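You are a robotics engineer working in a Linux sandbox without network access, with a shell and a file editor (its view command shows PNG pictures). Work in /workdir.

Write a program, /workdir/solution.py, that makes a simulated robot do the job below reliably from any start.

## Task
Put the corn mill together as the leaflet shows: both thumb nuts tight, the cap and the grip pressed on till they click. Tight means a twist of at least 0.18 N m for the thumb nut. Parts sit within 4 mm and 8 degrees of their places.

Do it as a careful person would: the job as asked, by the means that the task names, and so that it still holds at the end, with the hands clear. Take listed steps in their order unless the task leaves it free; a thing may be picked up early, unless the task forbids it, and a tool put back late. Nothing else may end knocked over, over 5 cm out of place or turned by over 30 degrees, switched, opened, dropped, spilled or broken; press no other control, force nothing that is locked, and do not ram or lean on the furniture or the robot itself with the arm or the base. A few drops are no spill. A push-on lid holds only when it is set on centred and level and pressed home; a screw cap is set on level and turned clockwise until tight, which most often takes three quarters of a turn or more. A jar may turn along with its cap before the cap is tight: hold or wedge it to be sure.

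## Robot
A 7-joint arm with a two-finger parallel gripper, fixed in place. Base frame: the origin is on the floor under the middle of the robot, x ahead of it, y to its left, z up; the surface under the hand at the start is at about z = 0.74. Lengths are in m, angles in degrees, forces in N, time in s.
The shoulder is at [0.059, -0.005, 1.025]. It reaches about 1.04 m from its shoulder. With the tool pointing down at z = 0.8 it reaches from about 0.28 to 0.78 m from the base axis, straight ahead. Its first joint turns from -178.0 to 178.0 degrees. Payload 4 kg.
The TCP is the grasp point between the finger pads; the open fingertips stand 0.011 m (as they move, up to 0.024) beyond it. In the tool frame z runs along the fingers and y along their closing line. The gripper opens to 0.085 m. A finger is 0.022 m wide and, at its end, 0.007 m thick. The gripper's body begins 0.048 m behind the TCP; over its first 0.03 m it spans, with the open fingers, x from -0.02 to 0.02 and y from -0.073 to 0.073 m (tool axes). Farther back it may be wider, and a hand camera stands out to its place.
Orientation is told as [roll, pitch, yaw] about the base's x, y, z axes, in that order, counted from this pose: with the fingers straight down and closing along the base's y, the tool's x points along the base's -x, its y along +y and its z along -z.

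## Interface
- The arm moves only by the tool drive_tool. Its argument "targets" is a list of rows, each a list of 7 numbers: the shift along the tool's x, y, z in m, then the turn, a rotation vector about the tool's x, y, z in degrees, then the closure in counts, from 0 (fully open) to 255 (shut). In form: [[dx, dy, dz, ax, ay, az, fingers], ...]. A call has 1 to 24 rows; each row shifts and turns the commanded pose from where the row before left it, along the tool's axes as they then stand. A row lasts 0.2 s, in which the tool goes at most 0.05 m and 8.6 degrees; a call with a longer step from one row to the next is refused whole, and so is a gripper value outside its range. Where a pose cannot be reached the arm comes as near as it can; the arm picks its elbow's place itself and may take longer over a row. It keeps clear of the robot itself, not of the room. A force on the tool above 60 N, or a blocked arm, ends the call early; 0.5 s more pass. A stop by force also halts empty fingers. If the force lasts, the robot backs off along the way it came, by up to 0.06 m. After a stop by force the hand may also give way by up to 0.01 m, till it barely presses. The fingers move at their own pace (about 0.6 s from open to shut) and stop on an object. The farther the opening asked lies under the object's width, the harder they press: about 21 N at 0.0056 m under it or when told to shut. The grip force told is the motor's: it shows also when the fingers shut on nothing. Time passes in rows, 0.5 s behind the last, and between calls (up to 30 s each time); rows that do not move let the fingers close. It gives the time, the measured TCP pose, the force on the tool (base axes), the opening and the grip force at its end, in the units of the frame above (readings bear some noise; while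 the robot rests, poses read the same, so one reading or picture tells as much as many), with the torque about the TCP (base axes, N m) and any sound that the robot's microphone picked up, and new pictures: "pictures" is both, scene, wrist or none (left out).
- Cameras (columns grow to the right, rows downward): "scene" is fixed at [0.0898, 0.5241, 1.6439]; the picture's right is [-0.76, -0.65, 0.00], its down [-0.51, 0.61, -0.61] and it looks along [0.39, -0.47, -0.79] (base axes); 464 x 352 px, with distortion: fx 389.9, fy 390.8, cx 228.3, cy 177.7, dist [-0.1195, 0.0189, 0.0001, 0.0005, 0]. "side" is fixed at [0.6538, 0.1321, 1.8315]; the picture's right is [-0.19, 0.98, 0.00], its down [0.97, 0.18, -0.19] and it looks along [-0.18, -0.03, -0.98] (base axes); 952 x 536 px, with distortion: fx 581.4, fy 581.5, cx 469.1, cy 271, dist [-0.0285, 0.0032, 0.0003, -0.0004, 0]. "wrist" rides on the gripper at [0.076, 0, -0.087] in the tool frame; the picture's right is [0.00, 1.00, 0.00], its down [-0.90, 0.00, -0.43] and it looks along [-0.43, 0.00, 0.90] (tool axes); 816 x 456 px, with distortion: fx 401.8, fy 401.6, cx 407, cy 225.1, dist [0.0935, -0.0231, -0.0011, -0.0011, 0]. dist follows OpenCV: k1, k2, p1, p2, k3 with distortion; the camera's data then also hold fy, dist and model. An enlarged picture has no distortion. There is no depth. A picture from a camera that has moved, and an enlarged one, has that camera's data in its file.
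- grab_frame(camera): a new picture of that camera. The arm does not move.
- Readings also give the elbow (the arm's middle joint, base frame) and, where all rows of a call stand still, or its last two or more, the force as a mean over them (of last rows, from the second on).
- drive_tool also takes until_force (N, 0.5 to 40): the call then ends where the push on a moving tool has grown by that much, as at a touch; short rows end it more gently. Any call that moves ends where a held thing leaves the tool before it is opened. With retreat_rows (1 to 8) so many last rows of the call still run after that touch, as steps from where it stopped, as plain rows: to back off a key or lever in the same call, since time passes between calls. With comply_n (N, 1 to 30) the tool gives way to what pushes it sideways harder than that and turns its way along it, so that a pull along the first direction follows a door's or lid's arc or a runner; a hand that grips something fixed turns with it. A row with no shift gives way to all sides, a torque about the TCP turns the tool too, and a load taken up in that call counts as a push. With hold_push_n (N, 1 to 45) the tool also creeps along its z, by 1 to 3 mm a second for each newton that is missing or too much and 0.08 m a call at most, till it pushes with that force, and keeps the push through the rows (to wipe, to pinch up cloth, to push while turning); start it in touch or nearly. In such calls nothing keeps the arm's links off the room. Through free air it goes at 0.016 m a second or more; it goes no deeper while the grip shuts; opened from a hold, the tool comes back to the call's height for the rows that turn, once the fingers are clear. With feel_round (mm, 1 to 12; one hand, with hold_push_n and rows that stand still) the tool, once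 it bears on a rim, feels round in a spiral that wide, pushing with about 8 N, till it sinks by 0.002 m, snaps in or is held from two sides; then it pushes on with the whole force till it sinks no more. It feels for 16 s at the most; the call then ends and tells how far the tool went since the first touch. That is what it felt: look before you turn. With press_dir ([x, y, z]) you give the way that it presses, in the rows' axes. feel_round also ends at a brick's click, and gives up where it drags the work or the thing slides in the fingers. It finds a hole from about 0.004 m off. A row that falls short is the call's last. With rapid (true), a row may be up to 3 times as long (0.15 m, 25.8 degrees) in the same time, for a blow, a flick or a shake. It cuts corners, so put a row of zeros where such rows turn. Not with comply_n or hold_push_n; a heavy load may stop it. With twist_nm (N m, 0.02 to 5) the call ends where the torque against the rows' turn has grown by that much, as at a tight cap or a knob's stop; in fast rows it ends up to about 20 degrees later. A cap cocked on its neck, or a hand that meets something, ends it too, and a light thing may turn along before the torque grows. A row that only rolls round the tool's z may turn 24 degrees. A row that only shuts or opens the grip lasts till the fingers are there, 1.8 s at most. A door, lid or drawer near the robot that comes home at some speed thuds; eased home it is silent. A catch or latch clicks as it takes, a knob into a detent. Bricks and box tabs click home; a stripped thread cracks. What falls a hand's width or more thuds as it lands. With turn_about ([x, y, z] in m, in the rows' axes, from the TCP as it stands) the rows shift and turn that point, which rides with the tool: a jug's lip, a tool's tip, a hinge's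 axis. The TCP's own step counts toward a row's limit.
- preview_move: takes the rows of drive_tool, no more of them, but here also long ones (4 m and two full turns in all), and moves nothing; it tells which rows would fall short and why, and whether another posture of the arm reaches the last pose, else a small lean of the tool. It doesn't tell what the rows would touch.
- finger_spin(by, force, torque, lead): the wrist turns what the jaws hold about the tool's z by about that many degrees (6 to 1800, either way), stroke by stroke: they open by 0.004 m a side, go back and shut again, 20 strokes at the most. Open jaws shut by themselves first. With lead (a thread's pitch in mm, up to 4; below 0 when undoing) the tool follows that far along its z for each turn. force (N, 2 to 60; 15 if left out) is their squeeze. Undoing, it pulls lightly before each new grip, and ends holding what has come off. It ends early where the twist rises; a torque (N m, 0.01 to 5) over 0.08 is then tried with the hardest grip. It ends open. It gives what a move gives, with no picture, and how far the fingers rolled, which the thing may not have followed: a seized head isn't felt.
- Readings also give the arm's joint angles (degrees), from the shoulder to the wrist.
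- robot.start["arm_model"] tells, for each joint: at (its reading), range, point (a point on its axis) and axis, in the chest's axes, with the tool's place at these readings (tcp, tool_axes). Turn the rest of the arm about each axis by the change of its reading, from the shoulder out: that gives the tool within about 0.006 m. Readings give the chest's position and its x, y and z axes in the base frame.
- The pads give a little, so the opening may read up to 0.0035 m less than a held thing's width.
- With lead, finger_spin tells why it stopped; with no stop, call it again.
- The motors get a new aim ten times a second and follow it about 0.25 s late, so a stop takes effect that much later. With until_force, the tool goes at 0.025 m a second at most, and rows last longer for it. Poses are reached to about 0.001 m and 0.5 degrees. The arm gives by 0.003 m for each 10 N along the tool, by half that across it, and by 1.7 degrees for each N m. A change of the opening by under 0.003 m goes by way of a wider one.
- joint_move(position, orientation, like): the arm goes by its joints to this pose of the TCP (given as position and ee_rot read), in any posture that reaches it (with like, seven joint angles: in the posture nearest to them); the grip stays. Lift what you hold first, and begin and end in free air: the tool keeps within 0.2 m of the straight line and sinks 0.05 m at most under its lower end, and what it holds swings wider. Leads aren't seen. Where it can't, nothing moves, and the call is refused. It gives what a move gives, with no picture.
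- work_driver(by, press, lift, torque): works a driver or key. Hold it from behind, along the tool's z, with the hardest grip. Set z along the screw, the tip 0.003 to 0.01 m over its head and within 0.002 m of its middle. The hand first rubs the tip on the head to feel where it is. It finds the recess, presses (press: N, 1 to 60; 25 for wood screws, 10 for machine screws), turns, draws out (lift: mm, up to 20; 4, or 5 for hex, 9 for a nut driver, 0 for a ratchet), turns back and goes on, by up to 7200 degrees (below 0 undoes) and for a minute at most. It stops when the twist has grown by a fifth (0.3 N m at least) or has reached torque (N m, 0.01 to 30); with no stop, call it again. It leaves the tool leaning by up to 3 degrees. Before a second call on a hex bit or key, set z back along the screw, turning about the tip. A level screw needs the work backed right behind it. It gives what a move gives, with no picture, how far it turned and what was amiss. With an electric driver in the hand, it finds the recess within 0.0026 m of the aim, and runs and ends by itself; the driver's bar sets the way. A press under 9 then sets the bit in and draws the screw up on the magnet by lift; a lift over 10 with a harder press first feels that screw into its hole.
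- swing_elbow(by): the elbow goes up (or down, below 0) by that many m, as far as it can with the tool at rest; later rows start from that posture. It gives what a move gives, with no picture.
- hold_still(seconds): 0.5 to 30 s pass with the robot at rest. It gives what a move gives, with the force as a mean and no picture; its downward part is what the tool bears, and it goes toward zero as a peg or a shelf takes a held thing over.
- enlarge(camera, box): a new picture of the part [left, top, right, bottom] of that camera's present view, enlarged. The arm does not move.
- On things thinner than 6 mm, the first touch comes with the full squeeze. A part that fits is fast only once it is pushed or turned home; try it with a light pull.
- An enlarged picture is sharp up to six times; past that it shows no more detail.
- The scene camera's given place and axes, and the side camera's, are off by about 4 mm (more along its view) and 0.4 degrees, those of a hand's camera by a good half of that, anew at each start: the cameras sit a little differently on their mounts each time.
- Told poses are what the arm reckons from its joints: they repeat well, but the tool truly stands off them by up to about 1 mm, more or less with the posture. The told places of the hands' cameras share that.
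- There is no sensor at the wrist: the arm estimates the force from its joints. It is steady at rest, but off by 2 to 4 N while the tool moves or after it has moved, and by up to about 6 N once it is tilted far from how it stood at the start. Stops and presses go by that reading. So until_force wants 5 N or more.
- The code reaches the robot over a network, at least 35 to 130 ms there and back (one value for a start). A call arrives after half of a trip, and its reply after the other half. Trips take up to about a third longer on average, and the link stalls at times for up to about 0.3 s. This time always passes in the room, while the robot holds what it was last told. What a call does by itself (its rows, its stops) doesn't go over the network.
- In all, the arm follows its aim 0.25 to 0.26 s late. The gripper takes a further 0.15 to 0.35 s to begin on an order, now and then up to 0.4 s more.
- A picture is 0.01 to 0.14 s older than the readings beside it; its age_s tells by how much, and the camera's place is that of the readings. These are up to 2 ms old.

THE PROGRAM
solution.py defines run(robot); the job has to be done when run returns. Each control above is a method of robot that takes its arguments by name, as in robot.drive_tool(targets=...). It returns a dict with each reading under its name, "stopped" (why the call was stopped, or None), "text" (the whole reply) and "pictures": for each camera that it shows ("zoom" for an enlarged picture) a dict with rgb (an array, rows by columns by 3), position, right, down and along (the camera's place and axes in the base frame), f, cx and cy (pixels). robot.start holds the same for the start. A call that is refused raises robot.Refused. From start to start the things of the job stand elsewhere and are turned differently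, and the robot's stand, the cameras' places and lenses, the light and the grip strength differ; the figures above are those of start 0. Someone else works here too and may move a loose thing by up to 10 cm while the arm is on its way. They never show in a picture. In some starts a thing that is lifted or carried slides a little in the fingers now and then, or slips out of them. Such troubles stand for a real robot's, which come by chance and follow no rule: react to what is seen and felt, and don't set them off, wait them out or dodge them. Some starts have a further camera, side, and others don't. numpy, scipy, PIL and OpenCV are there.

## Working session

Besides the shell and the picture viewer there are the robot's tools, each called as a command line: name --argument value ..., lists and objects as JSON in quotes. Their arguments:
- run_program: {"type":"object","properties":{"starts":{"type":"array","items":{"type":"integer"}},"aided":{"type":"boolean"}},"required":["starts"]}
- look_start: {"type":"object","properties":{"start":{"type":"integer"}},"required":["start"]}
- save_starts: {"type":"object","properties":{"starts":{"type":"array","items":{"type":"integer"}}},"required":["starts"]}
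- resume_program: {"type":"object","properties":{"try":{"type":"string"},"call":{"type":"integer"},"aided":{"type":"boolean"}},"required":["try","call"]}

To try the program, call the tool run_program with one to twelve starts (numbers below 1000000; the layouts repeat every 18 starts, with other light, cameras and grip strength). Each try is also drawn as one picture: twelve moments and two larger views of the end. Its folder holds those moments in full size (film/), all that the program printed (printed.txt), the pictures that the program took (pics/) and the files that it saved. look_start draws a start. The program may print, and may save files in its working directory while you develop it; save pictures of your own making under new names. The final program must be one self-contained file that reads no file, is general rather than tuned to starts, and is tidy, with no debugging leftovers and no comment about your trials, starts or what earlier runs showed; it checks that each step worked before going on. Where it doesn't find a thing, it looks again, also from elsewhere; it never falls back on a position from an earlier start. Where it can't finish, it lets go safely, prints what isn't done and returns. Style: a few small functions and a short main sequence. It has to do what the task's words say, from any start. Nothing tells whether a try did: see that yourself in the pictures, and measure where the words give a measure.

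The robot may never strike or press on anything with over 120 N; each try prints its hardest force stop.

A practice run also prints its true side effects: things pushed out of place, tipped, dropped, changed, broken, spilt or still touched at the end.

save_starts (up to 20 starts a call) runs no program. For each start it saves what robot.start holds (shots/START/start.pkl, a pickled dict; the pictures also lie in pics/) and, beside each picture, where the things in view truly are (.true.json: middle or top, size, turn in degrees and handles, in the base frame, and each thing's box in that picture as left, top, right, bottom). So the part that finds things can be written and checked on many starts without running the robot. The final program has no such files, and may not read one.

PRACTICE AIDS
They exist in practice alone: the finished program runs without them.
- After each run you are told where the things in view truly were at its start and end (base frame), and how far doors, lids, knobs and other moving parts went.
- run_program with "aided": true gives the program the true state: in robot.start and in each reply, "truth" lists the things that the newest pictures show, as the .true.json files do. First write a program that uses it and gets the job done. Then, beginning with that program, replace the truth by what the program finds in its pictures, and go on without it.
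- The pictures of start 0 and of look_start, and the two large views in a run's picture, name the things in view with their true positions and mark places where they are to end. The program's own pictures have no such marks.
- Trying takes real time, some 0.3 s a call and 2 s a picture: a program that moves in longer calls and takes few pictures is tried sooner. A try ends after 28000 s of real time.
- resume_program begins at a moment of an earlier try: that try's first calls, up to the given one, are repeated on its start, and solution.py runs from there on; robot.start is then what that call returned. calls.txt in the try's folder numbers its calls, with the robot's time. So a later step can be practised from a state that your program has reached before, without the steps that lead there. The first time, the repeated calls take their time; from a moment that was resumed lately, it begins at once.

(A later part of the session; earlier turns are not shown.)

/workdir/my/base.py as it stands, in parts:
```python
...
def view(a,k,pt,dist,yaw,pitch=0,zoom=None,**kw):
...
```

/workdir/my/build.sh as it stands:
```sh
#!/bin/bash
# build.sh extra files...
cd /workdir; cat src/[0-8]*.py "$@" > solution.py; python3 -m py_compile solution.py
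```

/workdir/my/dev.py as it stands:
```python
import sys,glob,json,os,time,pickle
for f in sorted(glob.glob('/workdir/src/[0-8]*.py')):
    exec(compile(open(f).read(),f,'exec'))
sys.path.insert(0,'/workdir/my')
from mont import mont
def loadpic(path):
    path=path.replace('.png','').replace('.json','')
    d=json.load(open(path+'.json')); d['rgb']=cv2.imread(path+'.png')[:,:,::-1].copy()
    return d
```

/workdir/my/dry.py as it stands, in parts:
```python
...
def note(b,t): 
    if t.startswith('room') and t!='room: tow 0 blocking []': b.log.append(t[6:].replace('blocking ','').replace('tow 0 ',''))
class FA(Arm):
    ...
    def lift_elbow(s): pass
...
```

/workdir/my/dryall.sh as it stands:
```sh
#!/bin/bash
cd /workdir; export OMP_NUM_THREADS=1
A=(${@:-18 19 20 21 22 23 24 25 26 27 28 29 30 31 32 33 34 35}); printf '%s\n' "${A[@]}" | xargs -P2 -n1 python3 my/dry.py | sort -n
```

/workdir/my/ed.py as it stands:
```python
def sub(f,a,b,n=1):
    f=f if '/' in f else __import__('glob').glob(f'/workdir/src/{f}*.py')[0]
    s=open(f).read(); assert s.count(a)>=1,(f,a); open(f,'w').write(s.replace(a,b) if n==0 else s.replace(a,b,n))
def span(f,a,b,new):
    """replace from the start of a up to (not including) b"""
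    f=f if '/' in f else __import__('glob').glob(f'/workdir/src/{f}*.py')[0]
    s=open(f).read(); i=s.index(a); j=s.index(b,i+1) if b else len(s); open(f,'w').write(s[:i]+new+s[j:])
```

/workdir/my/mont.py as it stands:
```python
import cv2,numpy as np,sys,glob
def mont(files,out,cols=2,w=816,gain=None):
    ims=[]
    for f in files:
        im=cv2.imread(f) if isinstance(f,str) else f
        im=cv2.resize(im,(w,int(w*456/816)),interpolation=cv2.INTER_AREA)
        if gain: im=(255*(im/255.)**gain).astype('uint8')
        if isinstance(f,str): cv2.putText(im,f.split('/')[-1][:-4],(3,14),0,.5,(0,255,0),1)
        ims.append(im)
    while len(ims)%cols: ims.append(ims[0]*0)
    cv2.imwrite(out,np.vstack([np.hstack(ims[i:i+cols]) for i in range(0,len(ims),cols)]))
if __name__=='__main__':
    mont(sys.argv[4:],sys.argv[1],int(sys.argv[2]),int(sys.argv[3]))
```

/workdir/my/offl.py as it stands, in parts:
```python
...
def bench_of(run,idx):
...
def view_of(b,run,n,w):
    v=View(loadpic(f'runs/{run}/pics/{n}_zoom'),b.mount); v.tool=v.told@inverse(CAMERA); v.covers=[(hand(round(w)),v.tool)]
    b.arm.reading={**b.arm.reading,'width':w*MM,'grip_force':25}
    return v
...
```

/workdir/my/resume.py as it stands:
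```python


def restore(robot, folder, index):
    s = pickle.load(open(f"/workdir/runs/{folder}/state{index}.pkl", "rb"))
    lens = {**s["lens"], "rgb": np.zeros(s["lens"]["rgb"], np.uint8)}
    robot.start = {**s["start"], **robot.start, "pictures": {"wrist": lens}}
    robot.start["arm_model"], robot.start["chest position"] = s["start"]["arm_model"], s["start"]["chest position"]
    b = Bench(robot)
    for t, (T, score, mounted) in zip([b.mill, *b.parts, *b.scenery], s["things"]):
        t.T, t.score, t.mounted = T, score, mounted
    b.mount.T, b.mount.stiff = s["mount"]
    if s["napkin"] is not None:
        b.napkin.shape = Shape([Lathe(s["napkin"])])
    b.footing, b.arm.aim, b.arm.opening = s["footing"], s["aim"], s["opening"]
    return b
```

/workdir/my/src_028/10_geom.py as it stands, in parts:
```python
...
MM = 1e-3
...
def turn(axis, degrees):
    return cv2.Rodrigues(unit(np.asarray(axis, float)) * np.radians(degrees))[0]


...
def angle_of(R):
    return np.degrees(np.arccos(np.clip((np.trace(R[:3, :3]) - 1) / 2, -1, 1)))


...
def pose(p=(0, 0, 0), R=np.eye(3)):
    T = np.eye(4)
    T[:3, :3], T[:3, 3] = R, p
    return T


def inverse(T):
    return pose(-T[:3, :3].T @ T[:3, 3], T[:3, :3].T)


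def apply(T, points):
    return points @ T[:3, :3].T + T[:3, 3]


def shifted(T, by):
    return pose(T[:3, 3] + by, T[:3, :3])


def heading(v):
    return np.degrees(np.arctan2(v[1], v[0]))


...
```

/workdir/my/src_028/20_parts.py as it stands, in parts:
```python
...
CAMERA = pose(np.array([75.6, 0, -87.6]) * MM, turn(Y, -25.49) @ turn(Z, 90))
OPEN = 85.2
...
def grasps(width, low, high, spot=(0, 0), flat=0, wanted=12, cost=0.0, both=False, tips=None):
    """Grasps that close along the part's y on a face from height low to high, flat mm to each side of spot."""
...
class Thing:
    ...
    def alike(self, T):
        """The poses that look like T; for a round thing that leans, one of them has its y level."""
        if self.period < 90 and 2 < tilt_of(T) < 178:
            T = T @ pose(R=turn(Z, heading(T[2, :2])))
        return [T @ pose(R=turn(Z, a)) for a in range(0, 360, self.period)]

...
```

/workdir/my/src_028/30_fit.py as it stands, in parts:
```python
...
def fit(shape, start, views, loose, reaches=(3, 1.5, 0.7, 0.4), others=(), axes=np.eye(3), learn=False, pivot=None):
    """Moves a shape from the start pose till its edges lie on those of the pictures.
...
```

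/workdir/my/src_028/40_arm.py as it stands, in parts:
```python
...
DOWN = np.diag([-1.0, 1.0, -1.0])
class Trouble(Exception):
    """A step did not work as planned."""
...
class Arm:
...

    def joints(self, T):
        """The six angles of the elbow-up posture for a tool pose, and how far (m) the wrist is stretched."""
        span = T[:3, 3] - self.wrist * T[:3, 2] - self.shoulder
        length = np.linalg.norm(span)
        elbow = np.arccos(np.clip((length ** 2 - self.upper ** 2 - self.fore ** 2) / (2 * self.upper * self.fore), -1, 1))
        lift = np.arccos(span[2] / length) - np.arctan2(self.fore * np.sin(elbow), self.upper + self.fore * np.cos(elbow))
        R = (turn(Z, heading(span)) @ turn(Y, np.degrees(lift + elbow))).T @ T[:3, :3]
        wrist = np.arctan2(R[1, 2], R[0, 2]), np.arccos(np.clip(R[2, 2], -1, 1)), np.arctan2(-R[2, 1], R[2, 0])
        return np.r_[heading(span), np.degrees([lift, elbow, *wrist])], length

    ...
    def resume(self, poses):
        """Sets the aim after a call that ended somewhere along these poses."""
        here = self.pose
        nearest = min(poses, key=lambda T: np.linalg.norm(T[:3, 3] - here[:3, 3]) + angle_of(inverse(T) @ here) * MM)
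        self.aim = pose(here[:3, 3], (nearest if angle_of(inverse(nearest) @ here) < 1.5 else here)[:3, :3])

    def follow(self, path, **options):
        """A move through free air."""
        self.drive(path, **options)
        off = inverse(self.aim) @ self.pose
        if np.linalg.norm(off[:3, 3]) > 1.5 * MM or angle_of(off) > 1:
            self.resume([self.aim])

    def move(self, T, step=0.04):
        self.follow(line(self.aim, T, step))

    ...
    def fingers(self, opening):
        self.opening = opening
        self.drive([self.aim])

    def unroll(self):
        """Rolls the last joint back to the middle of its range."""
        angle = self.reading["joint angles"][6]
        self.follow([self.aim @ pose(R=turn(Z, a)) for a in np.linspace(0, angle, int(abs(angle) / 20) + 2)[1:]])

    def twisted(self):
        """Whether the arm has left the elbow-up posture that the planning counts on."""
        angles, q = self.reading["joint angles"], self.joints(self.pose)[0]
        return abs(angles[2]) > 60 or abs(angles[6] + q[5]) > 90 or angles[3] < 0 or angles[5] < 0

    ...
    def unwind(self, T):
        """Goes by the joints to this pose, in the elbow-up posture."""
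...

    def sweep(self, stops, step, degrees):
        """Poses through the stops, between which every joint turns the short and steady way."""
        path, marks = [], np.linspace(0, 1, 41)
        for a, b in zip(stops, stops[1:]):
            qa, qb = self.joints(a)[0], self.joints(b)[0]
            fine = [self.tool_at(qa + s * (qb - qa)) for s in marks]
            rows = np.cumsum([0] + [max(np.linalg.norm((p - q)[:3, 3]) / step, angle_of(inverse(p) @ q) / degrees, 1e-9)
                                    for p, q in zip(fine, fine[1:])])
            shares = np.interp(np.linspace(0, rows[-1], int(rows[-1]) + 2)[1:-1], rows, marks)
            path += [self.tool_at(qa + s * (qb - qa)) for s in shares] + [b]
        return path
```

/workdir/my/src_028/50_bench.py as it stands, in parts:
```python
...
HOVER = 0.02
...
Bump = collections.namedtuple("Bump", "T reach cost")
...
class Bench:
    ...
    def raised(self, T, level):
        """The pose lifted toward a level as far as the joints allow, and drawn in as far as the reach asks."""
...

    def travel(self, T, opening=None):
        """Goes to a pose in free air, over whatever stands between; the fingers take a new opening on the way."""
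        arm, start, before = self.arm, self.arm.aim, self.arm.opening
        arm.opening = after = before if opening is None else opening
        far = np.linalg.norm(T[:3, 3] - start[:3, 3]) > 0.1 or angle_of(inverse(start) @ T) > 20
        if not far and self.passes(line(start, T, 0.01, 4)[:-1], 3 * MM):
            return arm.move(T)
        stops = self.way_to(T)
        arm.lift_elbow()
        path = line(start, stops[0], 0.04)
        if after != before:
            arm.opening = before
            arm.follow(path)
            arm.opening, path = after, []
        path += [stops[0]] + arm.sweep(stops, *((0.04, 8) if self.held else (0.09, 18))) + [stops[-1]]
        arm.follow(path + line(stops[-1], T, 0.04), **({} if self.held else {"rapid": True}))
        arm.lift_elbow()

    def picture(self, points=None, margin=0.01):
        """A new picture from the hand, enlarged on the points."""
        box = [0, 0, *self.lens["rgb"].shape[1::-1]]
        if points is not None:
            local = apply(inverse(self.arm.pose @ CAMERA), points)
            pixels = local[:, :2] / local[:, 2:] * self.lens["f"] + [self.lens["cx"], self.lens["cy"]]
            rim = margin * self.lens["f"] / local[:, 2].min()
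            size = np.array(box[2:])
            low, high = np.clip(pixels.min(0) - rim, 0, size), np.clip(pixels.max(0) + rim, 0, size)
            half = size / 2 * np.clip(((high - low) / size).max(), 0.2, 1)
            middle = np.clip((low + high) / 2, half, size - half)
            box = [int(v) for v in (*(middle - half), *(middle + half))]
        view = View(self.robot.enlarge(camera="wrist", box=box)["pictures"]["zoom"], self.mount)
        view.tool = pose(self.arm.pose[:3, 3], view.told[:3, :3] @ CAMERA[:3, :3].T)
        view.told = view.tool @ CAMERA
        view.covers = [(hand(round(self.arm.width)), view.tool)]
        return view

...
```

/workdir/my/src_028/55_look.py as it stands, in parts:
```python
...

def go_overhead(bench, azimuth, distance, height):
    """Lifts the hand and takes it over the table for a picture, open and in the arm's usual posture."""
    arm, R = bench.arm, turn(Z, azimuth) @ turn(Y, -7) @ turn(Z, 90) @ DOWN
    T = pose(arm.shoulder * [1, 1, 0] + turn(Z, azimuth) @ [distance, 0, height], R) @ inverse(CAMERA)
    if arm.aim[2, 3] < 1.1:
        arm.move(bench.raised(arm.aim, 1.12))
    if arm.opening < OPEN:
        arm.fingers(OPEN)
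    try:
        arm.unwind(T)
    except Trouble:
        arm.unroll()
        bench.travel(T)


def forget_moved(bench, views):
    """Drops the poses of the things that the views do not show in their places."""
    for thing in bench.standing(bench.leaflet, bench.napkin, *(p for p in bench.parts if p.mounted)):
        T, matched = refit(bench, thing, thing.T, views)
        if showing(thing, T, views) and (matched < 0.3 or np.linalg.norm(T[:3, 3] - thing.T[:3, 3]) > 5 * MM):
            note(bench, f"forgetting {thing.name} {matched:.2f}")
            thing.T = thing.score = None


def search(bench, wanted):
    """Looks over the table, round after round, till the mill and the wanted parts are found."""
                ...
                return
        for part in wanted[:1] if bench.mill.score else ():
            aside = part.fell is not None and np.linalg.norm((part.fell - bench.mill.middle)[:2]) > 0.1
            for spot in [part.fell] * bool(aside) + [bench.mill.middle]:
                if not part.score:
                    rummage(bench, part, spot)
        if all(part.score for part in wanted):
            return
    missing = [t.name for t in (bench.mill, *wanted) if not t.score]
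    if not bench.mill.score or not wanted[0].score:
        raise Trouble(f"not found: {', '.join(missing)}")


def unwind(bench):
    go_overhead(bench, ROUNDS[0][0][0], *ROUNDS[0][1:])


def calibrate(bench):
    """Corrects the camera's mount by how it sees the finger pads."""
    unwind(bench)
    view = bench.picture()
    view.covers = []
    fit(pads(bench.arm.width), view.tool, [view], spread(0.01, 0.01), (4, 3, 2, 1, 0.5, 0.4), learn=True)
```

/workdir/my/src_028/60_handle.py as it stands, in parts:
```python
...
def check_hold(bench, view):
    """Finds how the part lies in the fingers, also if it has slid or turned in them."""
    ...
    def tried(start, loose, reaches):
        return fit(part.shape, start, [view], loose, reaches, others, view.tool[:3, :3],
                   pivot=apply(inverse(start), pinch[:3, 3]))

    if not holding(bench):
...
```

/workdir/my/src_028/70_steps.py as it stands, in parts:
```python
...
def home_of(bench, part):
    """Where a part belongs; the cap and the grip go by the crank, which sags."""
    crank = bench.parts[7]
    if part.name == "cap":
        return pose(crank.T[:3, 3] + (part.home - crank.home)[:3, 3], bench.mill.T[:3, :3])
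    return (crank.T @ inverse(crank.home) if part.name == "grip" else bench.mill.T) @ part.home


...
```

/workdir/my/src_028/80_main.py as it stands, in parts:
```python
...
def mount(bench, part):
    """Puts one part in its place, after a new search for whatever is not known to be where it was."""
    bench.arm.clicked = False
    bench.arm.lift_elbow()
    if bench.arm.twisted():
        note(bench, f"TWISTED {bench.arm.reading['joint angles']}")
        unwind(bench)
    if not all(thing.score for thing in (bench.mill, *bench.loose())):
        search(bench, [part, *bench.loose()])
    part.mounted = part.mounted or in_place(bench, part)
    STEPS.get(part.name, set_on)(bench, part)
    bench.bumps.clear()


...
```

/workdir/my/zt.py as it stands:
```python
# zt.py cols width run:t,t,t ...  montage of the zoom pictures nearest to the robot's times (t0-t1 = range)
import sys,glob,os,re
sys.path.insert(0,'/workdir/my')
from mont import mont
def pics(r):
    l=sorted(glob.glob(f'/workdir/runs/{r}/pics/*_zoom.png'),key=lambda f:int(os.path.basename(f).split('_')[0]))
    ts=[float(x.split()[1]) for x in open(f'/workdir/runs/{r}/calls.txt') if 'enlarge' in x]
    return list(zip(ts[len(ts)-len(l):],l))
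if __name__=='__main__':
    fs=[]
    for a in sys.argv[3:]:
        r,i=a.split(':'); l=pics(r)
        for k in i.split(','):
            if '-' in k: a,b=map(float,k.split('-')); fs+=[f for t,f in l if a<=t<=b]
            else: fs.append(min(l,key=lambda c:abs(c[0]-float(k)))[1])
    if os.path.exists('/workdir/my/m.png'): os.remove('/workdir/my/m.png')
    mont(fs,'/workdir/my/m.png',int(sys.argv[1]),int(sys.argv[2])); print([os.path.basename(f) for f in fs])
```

View /workdir/runs/028_start157/film.png

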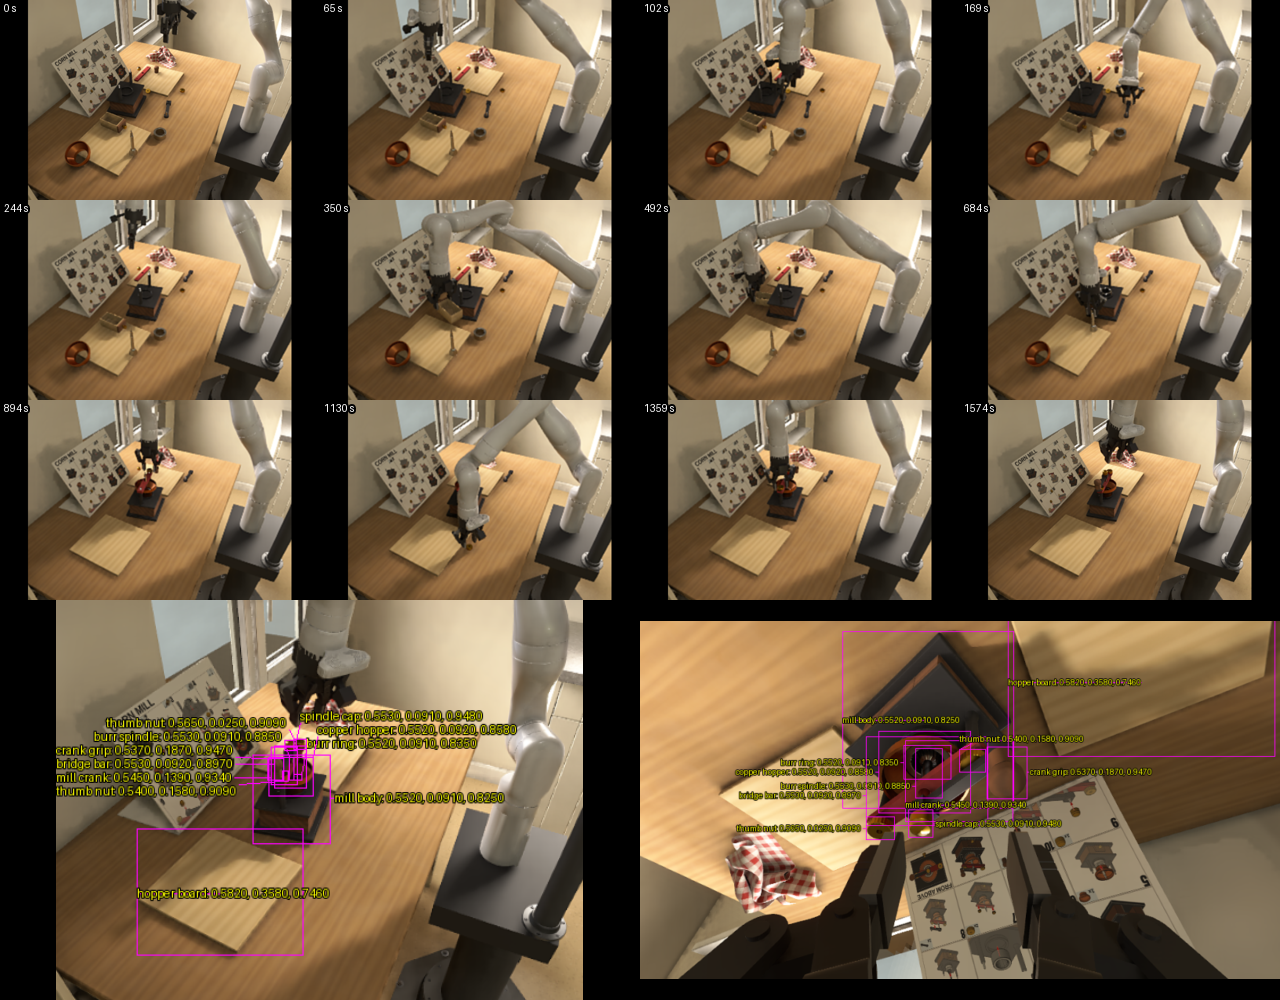

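```bash
cd /workdir; cat > /tmp/e.py <<'E'
import sys; sys.path.insert(0,'my')
from ed import *
sub('50','''    def travel(self, T, opening=None):
        """Goes to a pose in free air, over''','''    def cross(self, T, opening=None):
        """Goes to a pose in free air, over''')
sub('50','''    def picture(self, points=None''','''    def go_overhead(self, azimuth=35, distance=0.49, height=1.3):
        """Lifts the hand and takes its camera over the table, in the arm's usual posture."""
        arm, R = self.arm, turn(Z, azimuth) @ turn(Y, -7) @ turn(Z, 90) @ DOWN
        T = pose(arm.shoulder * [1, 1, 0] + turn(Z, azimuth) @ [distance, 0, height], R) @ inverse(CAMERA)
        if arm.aim[2, 3] < 1.1:
            arm.move(self.raised(arm.aim, 1.12))
        if arm.opening < OPEN and not self.held:
            arm.fingers(OPEN)
        try:
            arm.unwind(T)
        except Trouble:
            arm.unroll()
            self.cross(T)

    def travel(self, T, opening=None):
        """Goes to a pose in free air; an arm that has wound itself up on the way unwinds overhead and comes again."""
        arm = self.arm
        self.cross(T, opening)
        if not arm.is_at(T) or arm.twisted() and not self.held:
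            note(self, f"TWISTED in travel {arm.is_at(T)} {arm.reading['joint angles']} {((arm.pose - T)[:3, 3] / MM).round()}")
            opening = arm.opening
            self.go_overhead(heading(T[:3, 3] - arm.shoulder))
            self.cross(T, opening)
        if not arm.is_at(T):
            self.bumps.append(Bump(T, 0.13, 5))
            raise Trouble("the hand falls short of its goal")

    def picture(self, points=None''')
span('55','def go_overhead(bench','def forget_moved','')
sub('55','go_overhead(bench, azimuth, distance, height)','bench.go_overhead(azimuth, distance, height)')
span('55','def unwind(bench)','def calibrate','')
sub('55','    unwind(bench)\n','    bench.go_overhead()\n')
sub('80','''    bench.arm.lift_elbow()
    if bench.arm.twisted():
        note(bench, f"TWISTED {bench.arm.reading['joint angles']}")
        unwind(bench)
''','')
sub('40','''    def joints(self, T):''','''    def is_at(self, T, within=10 * MM, degrees=5):
        off = inverse(T) @ self.pose
        return np.linalg.norm(off[:3, 3]) < within and angle_of(off) < degrees

    def joints(self, T):''')
sub('40','''        off = inverse(self.aim) @ self.pose
        if np.linalg.norm(off[:3, 3]) > 1.5 * MM or angle_of(off) > 1:
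''','''        if not self.is_at(self.aim, 1.5 * MM, 1):
''')
sub('55','''    missing = [t.name for t in (bench.mill, *wanted) if not t.score]
    if not bench.mill.score or not wanted[0].score:
        raise Trouble(f"not found: {', '.join(missing)}")
''','''    for thing in (bench.mill, wanted[0]):
        if not thing.score:
            raise Trouble(f"the {thing.name} is not to be found")
''')
E
python3 /tmp/e.py; grep -n "unwind\|go_overhead" src/*.py my/dry.py | cut -c1-120; python3 my/zt.py 2 760 028_start159:816,1822
```

```text
src/40_arm.py:153:    def unwind(self, T):
src/50_bench.py:113:    def go_overhead(self, azimuth=35, distance=0.49, height=1.3):
src/50_bench.py:122:            arm.unwind(T)
src/50_bench.py:128:        """Goes to a pose in free air; an arm that has wound itself up on the way unwinds overhead a
src/50_bench.py:134:            self.go_overhead(heading(T[:3, 3] - arm.shoulder))
src/55_look.py:268:            bench.go_overhead(azimuth, distance, height)
src/55_look.py:299:    bench.go_overhead()
['523_zoom.png', '901_zoom.png']
```

View /workdir/my/m.png

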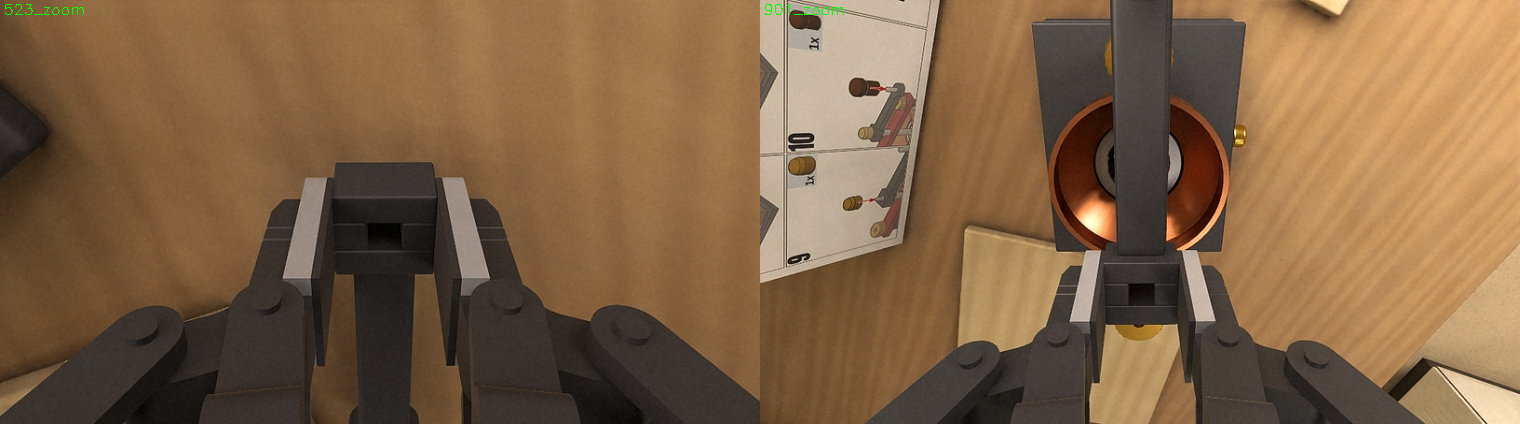

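```bash
cd /workdir; cat > /tmp/e.py <<'E'
import sys; sys.path.insert(0,'my')
from ed import *
sub('60','''        return fit(part.shape, start, [view], loose, reaches, others, view.tool[:3, :3],
                   pivot=apply(inverse(start), pinch[:3, 3]))
''','''        T, matched = fit(part.shape, start, [view], loose, reaches, others, view.tool[:3, :3],
                         pivot=apply(inverse(start), pinch[:3, 3]))
        slide = (T @ inverse(expected) @ pinch - pinch)[:3, 3]
        upward = min(slide[2], -slide @ pinch[:3, 2])
        return T, matched - 30 * max(upward - 2.5 * MM, 0)
''')
E
python3 /tmp/e.py
cat > /tmp/a.py <<'E'
exec(open('/workdir/my/offl.py').read().split("if __name__")[0])
from zt import pics
def case(run,idx,pi,t,w):
    b=bench_of(run,idx); p=b.parts[pi]
    n=min(pics(run),key=lambda c:abs(c[0]-t))[1].split('/')[-1].split('_')[0]
    v=view_of(b,run,n,w); home=home_of(b,p)
    goals=p.alike(home)
    g=min(((g,G) for g in p.grasps[:600] for G in goals),key=lambda c:np.abs(shifted(c[1],(p.entry[0]+HOVER)*Z)@c[0].T-v.tool).max()*0+np.linalg.norm((shifted(c[1],(p.entry[0]+HOVER)*Z)@c[0].T-v.tool)[:3,3])/MM+angle_of(inverse(c[1]@c[0].T)@v.tool)+c[0].cost*.1)[0]
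    b.held,b.grasp,b.hold=p,g,inverse(g.T); t=time.process_time(); print(run,p.name,g.lean,end=' ')
    check_hold(b,v)
case('028_start159',7,7,1822,23.9)
case('027_start143',4,4,424,23.9)
case('024_start96',3,3,334,2.6)
case('024_start104',3,3,358,3.1)
case('025_start125',3,3,434,5.2)
case('024_start99',8,8,1179,21.6)
E
python3 /tmp/a.py
```

```text
028_start159 crank 0  hold 0.60 0.70 w 23.9 [-0.7 -0.1 -0.6] [-0.  -0.4  0.1]
027_start143 bar 0  hold 0.62 0.88 w 23.9 [31.1 -0.1 -0.5] [-0.2  0.3 -0.1]
024_start96 hopper 35  hold 0.41 0.94 w 2.6 [-5.7  0.  -2.9] [0.3 1.5 0.1]
024_start104 hopper 35  hold 0.91 0.91 w 3.1 [-3.1 -0.2 -0.5] [-0.1  1.8 -0.2]
025_start125 hopper -24  hold 0.48 0.87 w 5.2 [ 4.3 -0.8 -2.6] [-2.1 -1.6  0.3]
024_start99 cap 0  hold 0.62 0.86 w 21.6 [-3.1 -0.7  5. ] [-3.   5.9 -0.2]
```

```bash
cd /workdir; diff -rq src my/src_028; grep -n "upward" src/60_handle.py; grep -n "def travel\|def cross\|def go_overhead\|def is_at" src/*.py; sed -n 1,60p my/dry.py | cut -c1-200
```

```text
Files src/40_arm.py and my/src_028/40_arm.py differ
Files src/50_bench.py and my/src_028/50_bench.py differ
Files src/55_look.py and my/src_028/55_look.py differ
Files src/60_handle.py and my/src_028/60_handle.py differ
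Files src/80_main.py and my/src_028/80_main.py differ
51:        upward = min(slide[2], -slide @ pinch[:3, 2])
52:        return T, matched - 30 * max(upward - 2.5 * MM, 0)
src/40_arm.py:43:    def is_at(self, T, within=10 * MM, degrees=5):
src/50_bench.py:95:    def cross(self, T, opening=None):
src/50_bench.py:113:    def go_overhead(self, azimuth=35, distance=0.49, height=1.3):
src/50_bench.py:127:    def travel(self, T, opening=None):
# kinematic dry run of the planning with the close-look poses of the dataset
import sys; args=sys.argv[1:]; __name__='x'
exec(open('/workdir/my/d3.py').read())
def note(b,t): 
    if t.startswith('room') and t!='room: tow 0 blocking []': b.log.append(t[6:].replace('blocking ','').replace('tow 0 ',''))
class FA(Arm):
    pose=property(lambda s:s.aim); width=property(lambda s:s.w)
    def lift_elbow(s): pass
    def drive(s,path,**o):
        s.aim=path[-1]; return False
    def follow(s,path,**o):
        for T in path:
            if s.strain(T)>1.35: s.b.log.append('STRAIN %.2f'%s.strain(T)); break
        s.aim=path[-1]
def pick_up(b,p,plan):
    c,g,p.T,spare,goal=plan; b.arm.opening=b.arm.w=min(g.width+2*spare,OPEN)
    b.travel(b.raised(backed(p.T@g.take,.06),0)); b.arm.aim=shifted(p.T@g.take,.02*Z); b.arm.w=g.width
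    b.held,b.hold,b.grasp=p,inverse(g.T),g
    b.log.append(f'{p.name}({c:.1f}'+(f',L{g.lean}' if g.lean else '')+(',skew' if g.take is not g.T else '')+(f',w{g.width}' if p.name in('drawer','crank') else '')+(f',t{between((p.T@g.T)[:3,2],-Z):
def place(b,goal,entry):
    p=b.held; b.travel(shifted(goal,entry+HOVER*Z)@inverse(b.hold)); p.T=goal; b.arm.aim=b.raised(backed(goal@b.grasp.T,.065),0); b.held=None
def put_down(b,goal): b.log[-1]+='*'; place(b,goal,0*Z)
def tow(b,shift):
    tools = [T for yaw in range(0, 360, 10) for T in [upright(b.mill.T, (0, 0, 83.5 + fingertip(72)), yaw)]
             if all(b.gap(hand(85), backed(T, up), 4 * MM) >= 4 * MM for up in (0, 0.03))]
    T = min(tools, key=lambda T: b.pose_cost(T) + b.pose_cost(shifted(T, shift)) + 4 * abs(T[:3, 0] @ unit(shift)))
    b.log.append(f'[{len(tools)} tools, off {90-between(T[:3,0],shift):.0f} cost {b.pose_cost(T):.1f}]')
    b.shift_mill(shifted(b.mill.T,shift)); b.log.append(f'TOW{(shift[:2]*100).round()}')
def exact(s):
    b,views=coarse(s); f=f'/workdir/my/exact_{s}.pkl'
    if not os.path.exists(f):
        t=[t for t in b.truth if t['name']=='mill body'][0]
        b.mill.T=min(b.mill.alike(b.mill.T),key=lambda T:abs(wrap(heading(T[:3,0])-t['yaw'])))
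        sv=Survey(views['survey']); sv.cover([(LEAFLET,b.leaflet.T)]); sh,T=sv.napkin()
        nuts=[t for t in b.truth if t['name']=='thumb nut']
        for p in b.parts:
            if p.name=='nut': p.T=p.resting(np.eye(3),np.array(nuts.pop()['centre']),TABLE)
        for p in b.parts:
            vs=[v for v in views.get(p.name,[]) if v.shows(p.middle[None])[0] and np.linalg.norm(v.project(p.middle)[0]-v.centre)<200]
            p.T=best_fit(b,p,guesses(b,p,p.T,p.middle),vs)[0]
        pickle.dump(([t.T for t in [b.mill,*b.parts]],[(x.low,x.high) for x in sh.solids],T),open(f,'wb'))
    Ts,boxes,_=pickle.load(open(f,'rb')); nf=f'/workdir/my/nap_{s}.pkl'
    if not os.path.exists(nf):
        sv=Survey(views['survey']); sv.cover([(LEAFLET,b.leaflet.T)]); sh,T=sv.napkin(); pickle.dump((sh.solids[0].outline/MM,T),open(nf,'wb'))
    o,b.napkin.T=pickle.load(open(nf,'rb')); b.napkin.shape=Shape([Lathe(o)])
    for t,T in zip([b.mill,*b.parts],Ts): t.T=T; t.score=1; b.footing.append(T[:3,3])
    a=b.arm; T=a.pose; a.__class__=FA; a.aim=pose([.5,0,1.1],turn(Z,90)@DOWN); a.w=85; a.b=b; b.log=[]
    return b
for s in map(int,args):
    b=exact(s); t0=time.process_time()
    try:
        make_room(b); out=-b.mill.T[:3,1]
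        for p in b.parts:
            if p.name=='drawer': goals,e=[shifted(b.mill.T@p.home,DRAWER_OUT*out+2*MM*Z)],DRAWER_RUN*out
            elif p.name=='grip':
                H=b.mill.T@b.parts[7].home@pose(R=turn(Y,3.4))@inverse(b.parts[7].home)@p.home; goals,e=p.alike(H),p.entry[0]*H[:3,2]
            else: goals,e=p.alike(b.mill.T@p.home),p.entry[0]*Z
            g=fetch(b,p,goals,e); place(b,g,e); p.mounted=True
            if p.name=='drawer': p.T=b.mill.T@p.home
    except Trouble as e: b.log.append('TROUBLE '+str(e))
```

```bash
cd /workdir; cat > /tmp/t.py <<'E'


def run(robot):
    b = restore(robot, "028_start157", 0)
    arm = b.arm
    arm.aim, arm.opening = arm.pose, 0
    d = b.parts[0]
    b.held, b.grasp = d, d.grasps[0]
    b.hold = inverse(b.grasp.T)
    print(arm.reading["joint angles"], arm.reading["position"], arm.twisted(), arm.width)
    arm.move(b.raised(arm.aim, 1.02))
    for spot in ([0.62, 0.05, 1.02], [0.45, -0.15, 1.02], [0.55, 0.2, 1.02]):
        b.travel(pose(spot, arm.aim[:3, :3]))
        print(arm.reading["t"], arm.reading["joint angles"], arm.reading["position"], arm.twisted(), arm.width)
E
my/build.sh my/devtail.py my/resume.py /tmp/t.py; my/dryall.sh 31 | cut -c1-250
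```

```text
Traceback (most recent call last):
  File "/workdir/src/40_arm.py", line 72, in call
    self.reading = getattr(self.robot, control)(**arguments)
                   ~~~~~~~^^^^^^^^^^^^^^^^^^^^^
AttributeError: 'FakeRobot' object has no attribute 'joint_move'

During handling of the above exception, another exception occurred:

Traceback (most recent call last):
  File "/workdir/my/dry.py", line 58, in <module>
    g=fetch(b,p,goals,e); place(b,g,e); p.mounted=True
  File "/workdir/src/60_handle.py", line 235, in fetch
    return pick_up(bench, part, plan)
  File "/workdir/my/dry.py", line 17, in pick_up
    b.travel(b.raised(backed(p.T@g.take,.06),0)); b.arm.aim=shifted(p.T@g.take,.02*Z); b.arm.w=g.width
    ~~~~~~~~^^^^^^^^^^^^^^^^^^^^^^^^^^^^^^^^^^^^
  File "/workdir/src/50_bench.py", line 134, in travel
    self.go_overhead(heading(T[:3, 3] - arm.shoulder))
    ~~~~~~~~~~~~~~~~^^^^^^^^^^^^^^^^^^^^^^^^^^^^^^^^^^
  File "/workdir/src/50_bench.py", line 122, in go_overhead
    arm.unwind(T)
    ~~~~~~~~~~^^^
  File "/workdir/src/40_arm.py", line 157, in unwind
    self.call("joint_move", position=T[:3, 3].tolist(), orientation=angles.tolist(),
    ~~~~~~~~~^^^^^^^^^^^^^^^^^^^^^^^^^^^^^^^^^^^^^^^^^^^^^^^^^^^^^^^^^^^^^^^^^^^^^^^
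  File "/workdir/src/40_arm.py", line 73, in call
    except self.robot.Refused as refusal:
           ^^^^^^^^^^^^^^^^^^
AttributeError: 'FakeRobot' object has no attribute 'Refused'
```

resume_program --try "028_start157" --call 149

```text
start 157: the program ran to its end; ended at 310 s after 13 calls; force stops 0; side effects: mill drawer is still touched; picture: runs/029_start157/film.png
truly, at the start (base frame, m): mill body middle [0.649, 0.111, 0.825], turned 100.0 degrees; meal drawer middle [0.613, 0.276, 0.772], turned -93.0 degrees; burr ring middle [0.412, 0.233, 0.753], turned -143.0 degrees; burr spindle middle [0.465, 0.372, 0.815], turned -171.0 degrees; copper hopper middle [0.635, 0.491, 0.776], turned -143.0 degrees; bridge bar middle [0.705, -0.16, 0.757], turned -90.0 degrees; mill crank middle [0.451, 0.06, 0.755], turned 106.0 degrees; thumb nut middle [0.6, -0.025, 0.75], turned -124.0 degrees; thumb nut middle [0.438, -0.113, 0.747], turned 117.0 degrees; spindle cap middle [0.76, -0.213, 0.749], turned 172.0 degrees; crank grip middle [0.641, -0.214, 0.773], turned -17.0 degrees
truly, at the end (base frame, m): mill body middle [0.554, 0.091, 0.825], turned 100.0 degrees; meal drawer middle [0.581, 0.196, 1.008], turned -97.0 degrees; burr ring middle [0.412, 0.233, 0.753], turned -143.0 degrees; burr spindle middle [0.465, 0.372, 0.815], turned -171.0 degrees; copper hopper middle [0.635, 0.491, 0.776], turned -143.0 degrees; bridge bar middle [0.705, -0.16, 0.757], turned -90.0 degrees; mill crank middle [0.459, -0.268, 0.755], turned 90.0 degrees; thumb nut middle [0.6, -0.025, 0.75], turned -124.0 degrees; thumb nut middle [0.438, -0.113, 0.747], turned 117.0 degrees; spindle cap middle [0.76, -0.213, 0.749], turned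 172.0 degrees; crank grip middle [0.641, -0.214, 0.773], turned -17.0 degrees; hopper board middle [0.582, 0.358, 0.746], turned -93.0 degrees; mill leaflet middle [0.868, 0.067, 0.873], turned -87.0 degrees
[175.6, -76.6, 101.2, 74.5, 74.0, 82.4, 104.0] [0.5853, 0.2759, 0.788] True 56.800000000000004
284.0 [169.3, -37.4, 154.2, 62.1, 14.2, 82.9, 159.5] [0.6189, 0.0485, 1.018] True 56.800000000000004
295.7 [137.9, -17.1, 157.4, 93.1, 5.5, 71.2, -169.8] [0.4488, -0.1484, 1.0172] True 56.800000000000004
309.7 [173.4, -37.6, 129.8, 69.9, 27.5, 83.3, 131.5] [0.5523, 0.199, 1.0247] True 56.4
```

```bash
cd /workdir; sed -i 's/    def lift_elbow(s): pass/    def lift_elbow(s): pass\n    def twisted(s): return False/' my/dry.py; cat > /tmp/t.py <<'E'


def run(robot):
    b = restore(robot, "028_start157", 0)
    arm = b.arm
    arm.aim, arm.opening = arm.pose, 0
    d = b.parts[0]
    b.held, b.grasp = d, d.grasps[0]
    b.hold = inverse(b.grasp.T)
    call = arm.call
    def spy(c, **k):
        try:
            return call(c, **k)
        except Trouble as t:
            print(t); raise
        finally:
            print(c, arm.reading["t"], arm.reading["joint angles"], arm.reading["position"], arm.twisted(), round(arm.width, 1))
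    arm.call = spy
    b.go_overhead(heading(arm.aim[:3, 3] - arm.shoulder))
E
my/build.sh my/devtail.py my/resume.py /tmp/t.py; my/dryall.sh 31 | cut -c1-250
```

```text
13 tow 9 ['crank'] crank(0.2,w24)* tow 9 [] [16 tools, off 29 cost 0.0] TOW[-9. -2.] drawer(0.7,w56) ring(0.9) spindle(0.3) hopper(0.9,L-24,t7>24) bar(0.8) nut(0.5) nut(4.0,L-35,t17>35)* nut(0.4) crank(0.1,w24) cap(0.8,L12,t12>12)* cap(0.3) grip(0.1)
```

resume_program --try "028_start157" --call 149

```text
start 157: the program ran to its end; ended at 289 s after 10 calls; force stops 0; side effects: mill drawer is still touched; picture: runs/030_start157/film.png
truly, at the start (base frame, m): mill body middle [0.649, 0.111, 0.825], turned 100.0 degrees; meal drawer middle [0.613, 0.276, 0.772], turned -93.0 degrees; burr ring middle [0.412, 0.233, 0.753], turned -143.0 degrees; burr spindle middle [0.465, 0.372, 0.815], turned -171.0 degrees; copper hopper middle [0.635, 0.491, 0.776], turned -143.0 degrees; bridge bar middle [0.705, -0.16, 0.757], turned -90.0 degrees; mill crank middle [0.451, 0.06, 0.755], turned 106.0 degrees; thumb nut middle [0.6, -0.025, 0.75], turned -124.0 degrees; thumb nut middle [0.438, -0.113, 0.747], turned 117.0 degrees; spindle cap middle [0.76, -0.213, 0.749], turned 172.0 degrees; crank grip middle [0.641, -0.214, 0.773], turned -17.0 degrees
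truly, at the end (base frame, m): mill body middle [0.554, 0.091, 0.825], turned 100.0 degrees; meal drawer middle [0.464, 0.209, 1.157], turned 119.0 degrees; burr ring middle [0.412, 0.233, 0.753], turned -143.0 degrees; burr spindle middle [0.465, 0.372, 0.815], turned -171.0 degrees; copper hopper middle [0.635, 0.491, 0.776], turned -143.0 degrees; bridge bar middle [0.705, -0.16, 0.757], turned -90.0 degrees; mill crank middle [0.459, -0.268, 0.755], turned 90.0 degrees; thumb nut middle [0.6, -0.025, 0.75], turned -124.0 degrees; thumb nut middle [0.438, -0.113, 0.747], turned 117.0 degrees; spindle cap middle [0.76, -0.213, 0.749], turned 172.0 degrees; crank grip middle [0.641, -0.214, 0.773], turned -17.0 degrees
drive_tool 275.4 [175.2, -72.1, 93.9, 70.9, 71.6, 90.8, 105.7] [0.5867, 0.2735, 0.8693] True 56.8
joint_move was refused: it found no way there; nothing moved
joint_move 275.4 [175.2, -72.1, 93.9, 70.9, 71.6, 90.8, 105.7] [0.5867, 0.2735, 0.8693] True 56.8
drive_tool 278.0 [175.3, -71.3, 95.2, 71.1, 70.8, 89.9, 0.3] [0.5862, 0.2742, 0.8692] True 56.8
swing_elbow 278.9 [175.3, -71.3, 95.3, 71.2, 70.7, 89.8, -0.1] [0.5863, 0.274, 0.8691] True 56.8
swing_elbow 279.8 [175.3, -71.3, 95.3, 71.2, 70.7, 89.8, -0.1] [0.5863, 0.274, 0.8691] True 56.8
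swing_elbow 280.6 [175.3, -71.3, 95.3, 71.2, 70.7, 89.8, -0.1] [0.5863, 0.274, 0.869] True 56.8
drive_tool 283.8 [140.3, -37.7, 60.9, 93.1, 57.7, 82.2, -47.2] [0.4775, 0.2184, 1.1845] True 56.8
swing_elbow 286.8 [88.2, -5.2, 56.1, 92.9, 7.3, 57.3, -5.9] [0.4783, 0.2179, 1.1852] False 56.8
swing_elbow 287.7 [88.3, -5.3, 56.1, 92.9, 7.4, 57.3, -6.0] [0.4782, 0.2177, 1.1854] False 56.8
swing_elbow 288.6 [88.3, -5.3, 56.1, 92.9, 7.4, 57.3, -6.0] [0.4782, 0.2178, 1.1853] False 56.8
```

```bash
cd /workdir; cat > /tmp/e.py <<'E'
import sys; sys.path.insert(0,'my')
from ed import *
sub('50','''        try:
            arm.unwind(T)
        except Trouble:
            arm.unroll()
            self.cross(T)
''','''        if not (arm.aim[2, 3] > 1.0 and arm.unwind(T)):
            with contextlib.suppress(Trouble):
                self.cross(T)
            if not arm.unwind(T):
                arm.unroll()
                self.cross(T)
''')
span('40','    def unwind(self, T):','    def sweep(','''    def unwind(self, T):
        """Goes by the joints to this pose, in the elbow-up posture. Returns whether the arm found a way."""
        q, angles = self.joints(T)[0], Rotation.from_matrix(T[:3, :3] @ DOWN).as_euler("xyz", True)
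        try:
            self.call("joint_move", position=T[:3, 3].tolist(), orientation=angles.tolist(),
                      like=[float(a) for a in (q[0], q[1], 0, q[2], -q[3], q[4], -q[5])])
        except Trouble:
            return False
        self.resume([T])
        return True

''')
E
python3 /tmp/e.py; my/build.sh my/devtail.py my/resume.py /tmp/t.py
```

```text
(no output)
```

resume_program --try "028_start157" --call 149

```text
start 157: the program ran to its end; ended at 291 s after 9 calls; force stops 0; side effects: mill drawer is still touched; picture: runs/031_start157/film.png
truly, at the start (base frame, m): mill body middle [0.649, 0.111, 0.825], turned 100.0 degrees; meal drawer middle [0.613, 0.276, 0.772], turned -93.0 degrees; burr ring middle [0.412, 0.233, 0.753], turned -143.0 degrees; burr spindle middle [0.465, 0.372, 0.815], turned -171.0 degrees; copper hopper middle [0.635, 0.491, 0.776], turned -143.0 degrees; bridge bar middle [0.705, -0.16, 0.757], turned -90.0 degrees; mill crank middle [0.451, 0.06, 0.755], turned 106.0 degrees; thumb nut middle [0.6, -0.025, 0.75], turned -124.0 degrees; thumb nut middle [0.438, -0.113, 0.747], turned 117.0 degrees; spindle cap middle [0.76, -0.213, 0.749], turned 172.0 degrees; crank grip middle [0.641, -0.214, 0.773], turned -17.0 degrees
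truly, at the end (base frame, m): mill body middle [0.554, 0.091, 0.825], turned 100.0 degrees; meal drawer middle [0.464, 0.211, 1.157], turned 119.0 degrees; burr ring middle [0.412, 0.233, 0.753], turned -143.0 degrees; burr spindle middle [0.465, 0.372, 0.815], turned -171.0 degrees; copper hopper middle [0.635, 0.491, 0.776], turned -143.0 degrees; bridge bar middle [0.705, -0.16, 0.757], turned -90.0 degrees; mill crank middle [0.459, -0.268, 0.755], turned 90.0 degrees; thumb nut middle [0.6, -0.025, 0.75], turned -124.0 degrees; thumb nut middle [0.438, -0.113, 0.747], turned 117.0 degrees; spindle cap middle [0.76, -0.213, 0.749], turned 172.0 degrees; crank grip middle [0.641, -0.214, 0.773], turned -17.0 degrees
drive_tool 275.6 [175.2, -72.0, 93.9, 70.9, 71.5, 90.8, 105.6] [0.5863, 0.2742, 0.8694] True 56.8
swing_elbow 276.6 [175.2, -71.3, 95.2, 70.8, 70.4, 89.9, 106.0] [0.5866, 0.2736, 0.8693] True 56.8
swing_elbow 277.4 [175.2, -71.3, 95.2, 70.9, 70.5, 89.9, 106.0] [0.5865, 0.2735, 0.8694] True 56.8
swing_elbow 278.3 [175.2, -71.3, 95.2, 70.9, 70.5, 89.9, 106.0] [0.5865, 0.2735, 0.8694] True 56.8
drive_tool 283.5 [125.5, -22.6, 69.8, 92.9, 36.9, 66.2, -30.5] [0.4786, 0.2174, 1.1841] True 56.8
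swing_elbow 285.1 [108.4, -10.6, 69.6, 92.9, 16.5, 58.8, -13.3] [0.4785, 0.2174, 1.1844] True 56.8
swing_elbow 286.6 [87.0, -4.9, 55.7, 92.8, 5.9, 57.3, -4.6] [0.4785, 0.2176, 1.1843] False 56.8
swing_elbow 287.5 [87.0, -4.9, 55.8, 92.8, 6.0, 57.3, -4.6] [0.4784, 0.2176, 1.1844] False 56.8
joint_move 290.9 [34.5, -1.4, 6.4, 91.4, 0.8, 57.3, -0.7] [0.4784, 0.2201, 1.1854] False 56.8
```

```bash
cd /workdir; cat runs/028_*/log.txt | grep " spin " | sed 's/^\[[0-9]*\]  spin //; s/^[-0-9.None]* //' | sed 's/[0-9]\+ degrees/N degrees/; s/stroke [0-9]*/stroke N/' | sort | uniq -c | sort -rn | cut -c1-260 | head -30; grep " spin " runs/028_start144/log.txt | cut -c1-200; cat runs/028_*/log.txt | grep -c " press "; cat runs/028_*/log.txt | grep " press " | cut -c1-100 | head -12
```

```text
     78 
     42 the twist at the wrist rose to the torque asked for
[472]  spin 360.0 
[534]  spin 720.0 
[594]  spin 720.0 
[639]  spin 366.0 the twist at the wrist rose to the torque asked for
[647]  spin 60.0 
[752]  spin 360.0 
[816]  spin 720.0 
[876]  spin 720.0 
[922]  spin 361.0 the twist at the wrist rose to the torque asked for
[930]  spin 60.0 
46
[1024]  press [-0.1 -0.3  0.2] [0.3, -0.8, 6.0] False
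[1025]  press [ 0.  -0.3  0.1] [-0.2, -0.9, 7.6] False
[1026]  press [ 0.  -0.2  0.1] [0.2, -0.8, 9.9] False
[1026]  press [ 0.2  0.  -0.3] [-1.3, -0.9, 10.7] False
[1027]  press [ 0.4 -0.1 -1.7] [-0.1, -0.9, 10.9] False
[1028]  press [ 0.4 -0.3 -3.4] [-1.4, -1.1, 11.0] True
[1112]  press [0.7 0.5 2.1] [-1.1, -1.6, 9.0] False
[1113]  press [-0.1  0.5  1.1] [-1.0, -1.3, 9.1] True
[1121]  press [ 0.6 -0.1 -0.5] [0.0, 1.0, 3.2] False
[1122]  press [ 1.3 -0.2 -0.6] [-1.6, 1.1, 6.7] False
[1123]  press [ 1.1 -0.2 -0.8] [-1.4, 1.8, 7.2] False
[1124]  press [ 0.7  0.2 -1.7] [-3.8, 1.3, 8.4] True
```

```bash
cd /workdir; cat > /tmp/b.py <<'E'
import glob,re,numpy as np
tot=[];sec=[]
for f in sorted(glob.glob('runs/02[4-8]_*/log.txt')+glob.glob('runs/019_*/log.txt')):
    s=0;done=False
    for l in open(f):
        if '== ' in l: s=0;done=False
        m=re.search(r'spin ([\d.]+) ?(.*)',l)
        if m:
            if done: sec.append((float(m[1]),bool(m[2].strip()))); continue
            s+=float(m[1])
            if m[2].strip(): done=True; tot.append((s,f[5:-8]))
print(len(tot),sorted(tot)[:6],sorted(tot)[-6:])
print(sum(b for a,b in sec),len(sec),np.percentile([a for a,b in sec if b],[0,10,50,90,100]))
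E
python3 /tmp/b.py; grep -h -A2 " spin .*twist" runs/02[4-8]_*/log.txt | grep confirm | awk '{print $3}' | sort -n | sed -n '1p;10p;50p'
```

```text
93 [(2149.0, '019_start76'), (2149.0, '024_start98'), (2151.0, '024_start93'), (2152.0, '024_start102'), (2152.0, '025_start120'), (2155.0, '028_start153')] [(2186.0, '024_start92'), (2186.0, '027_start140'), (2188.0, '025_start120'), (2190.0, '024_start98'), (2213.0, '028_start154'), (2236.0, '019_start73')]
76 93 [ 1.   1.   2.   6.5 36. ]
0.71
0.78
0.84
```

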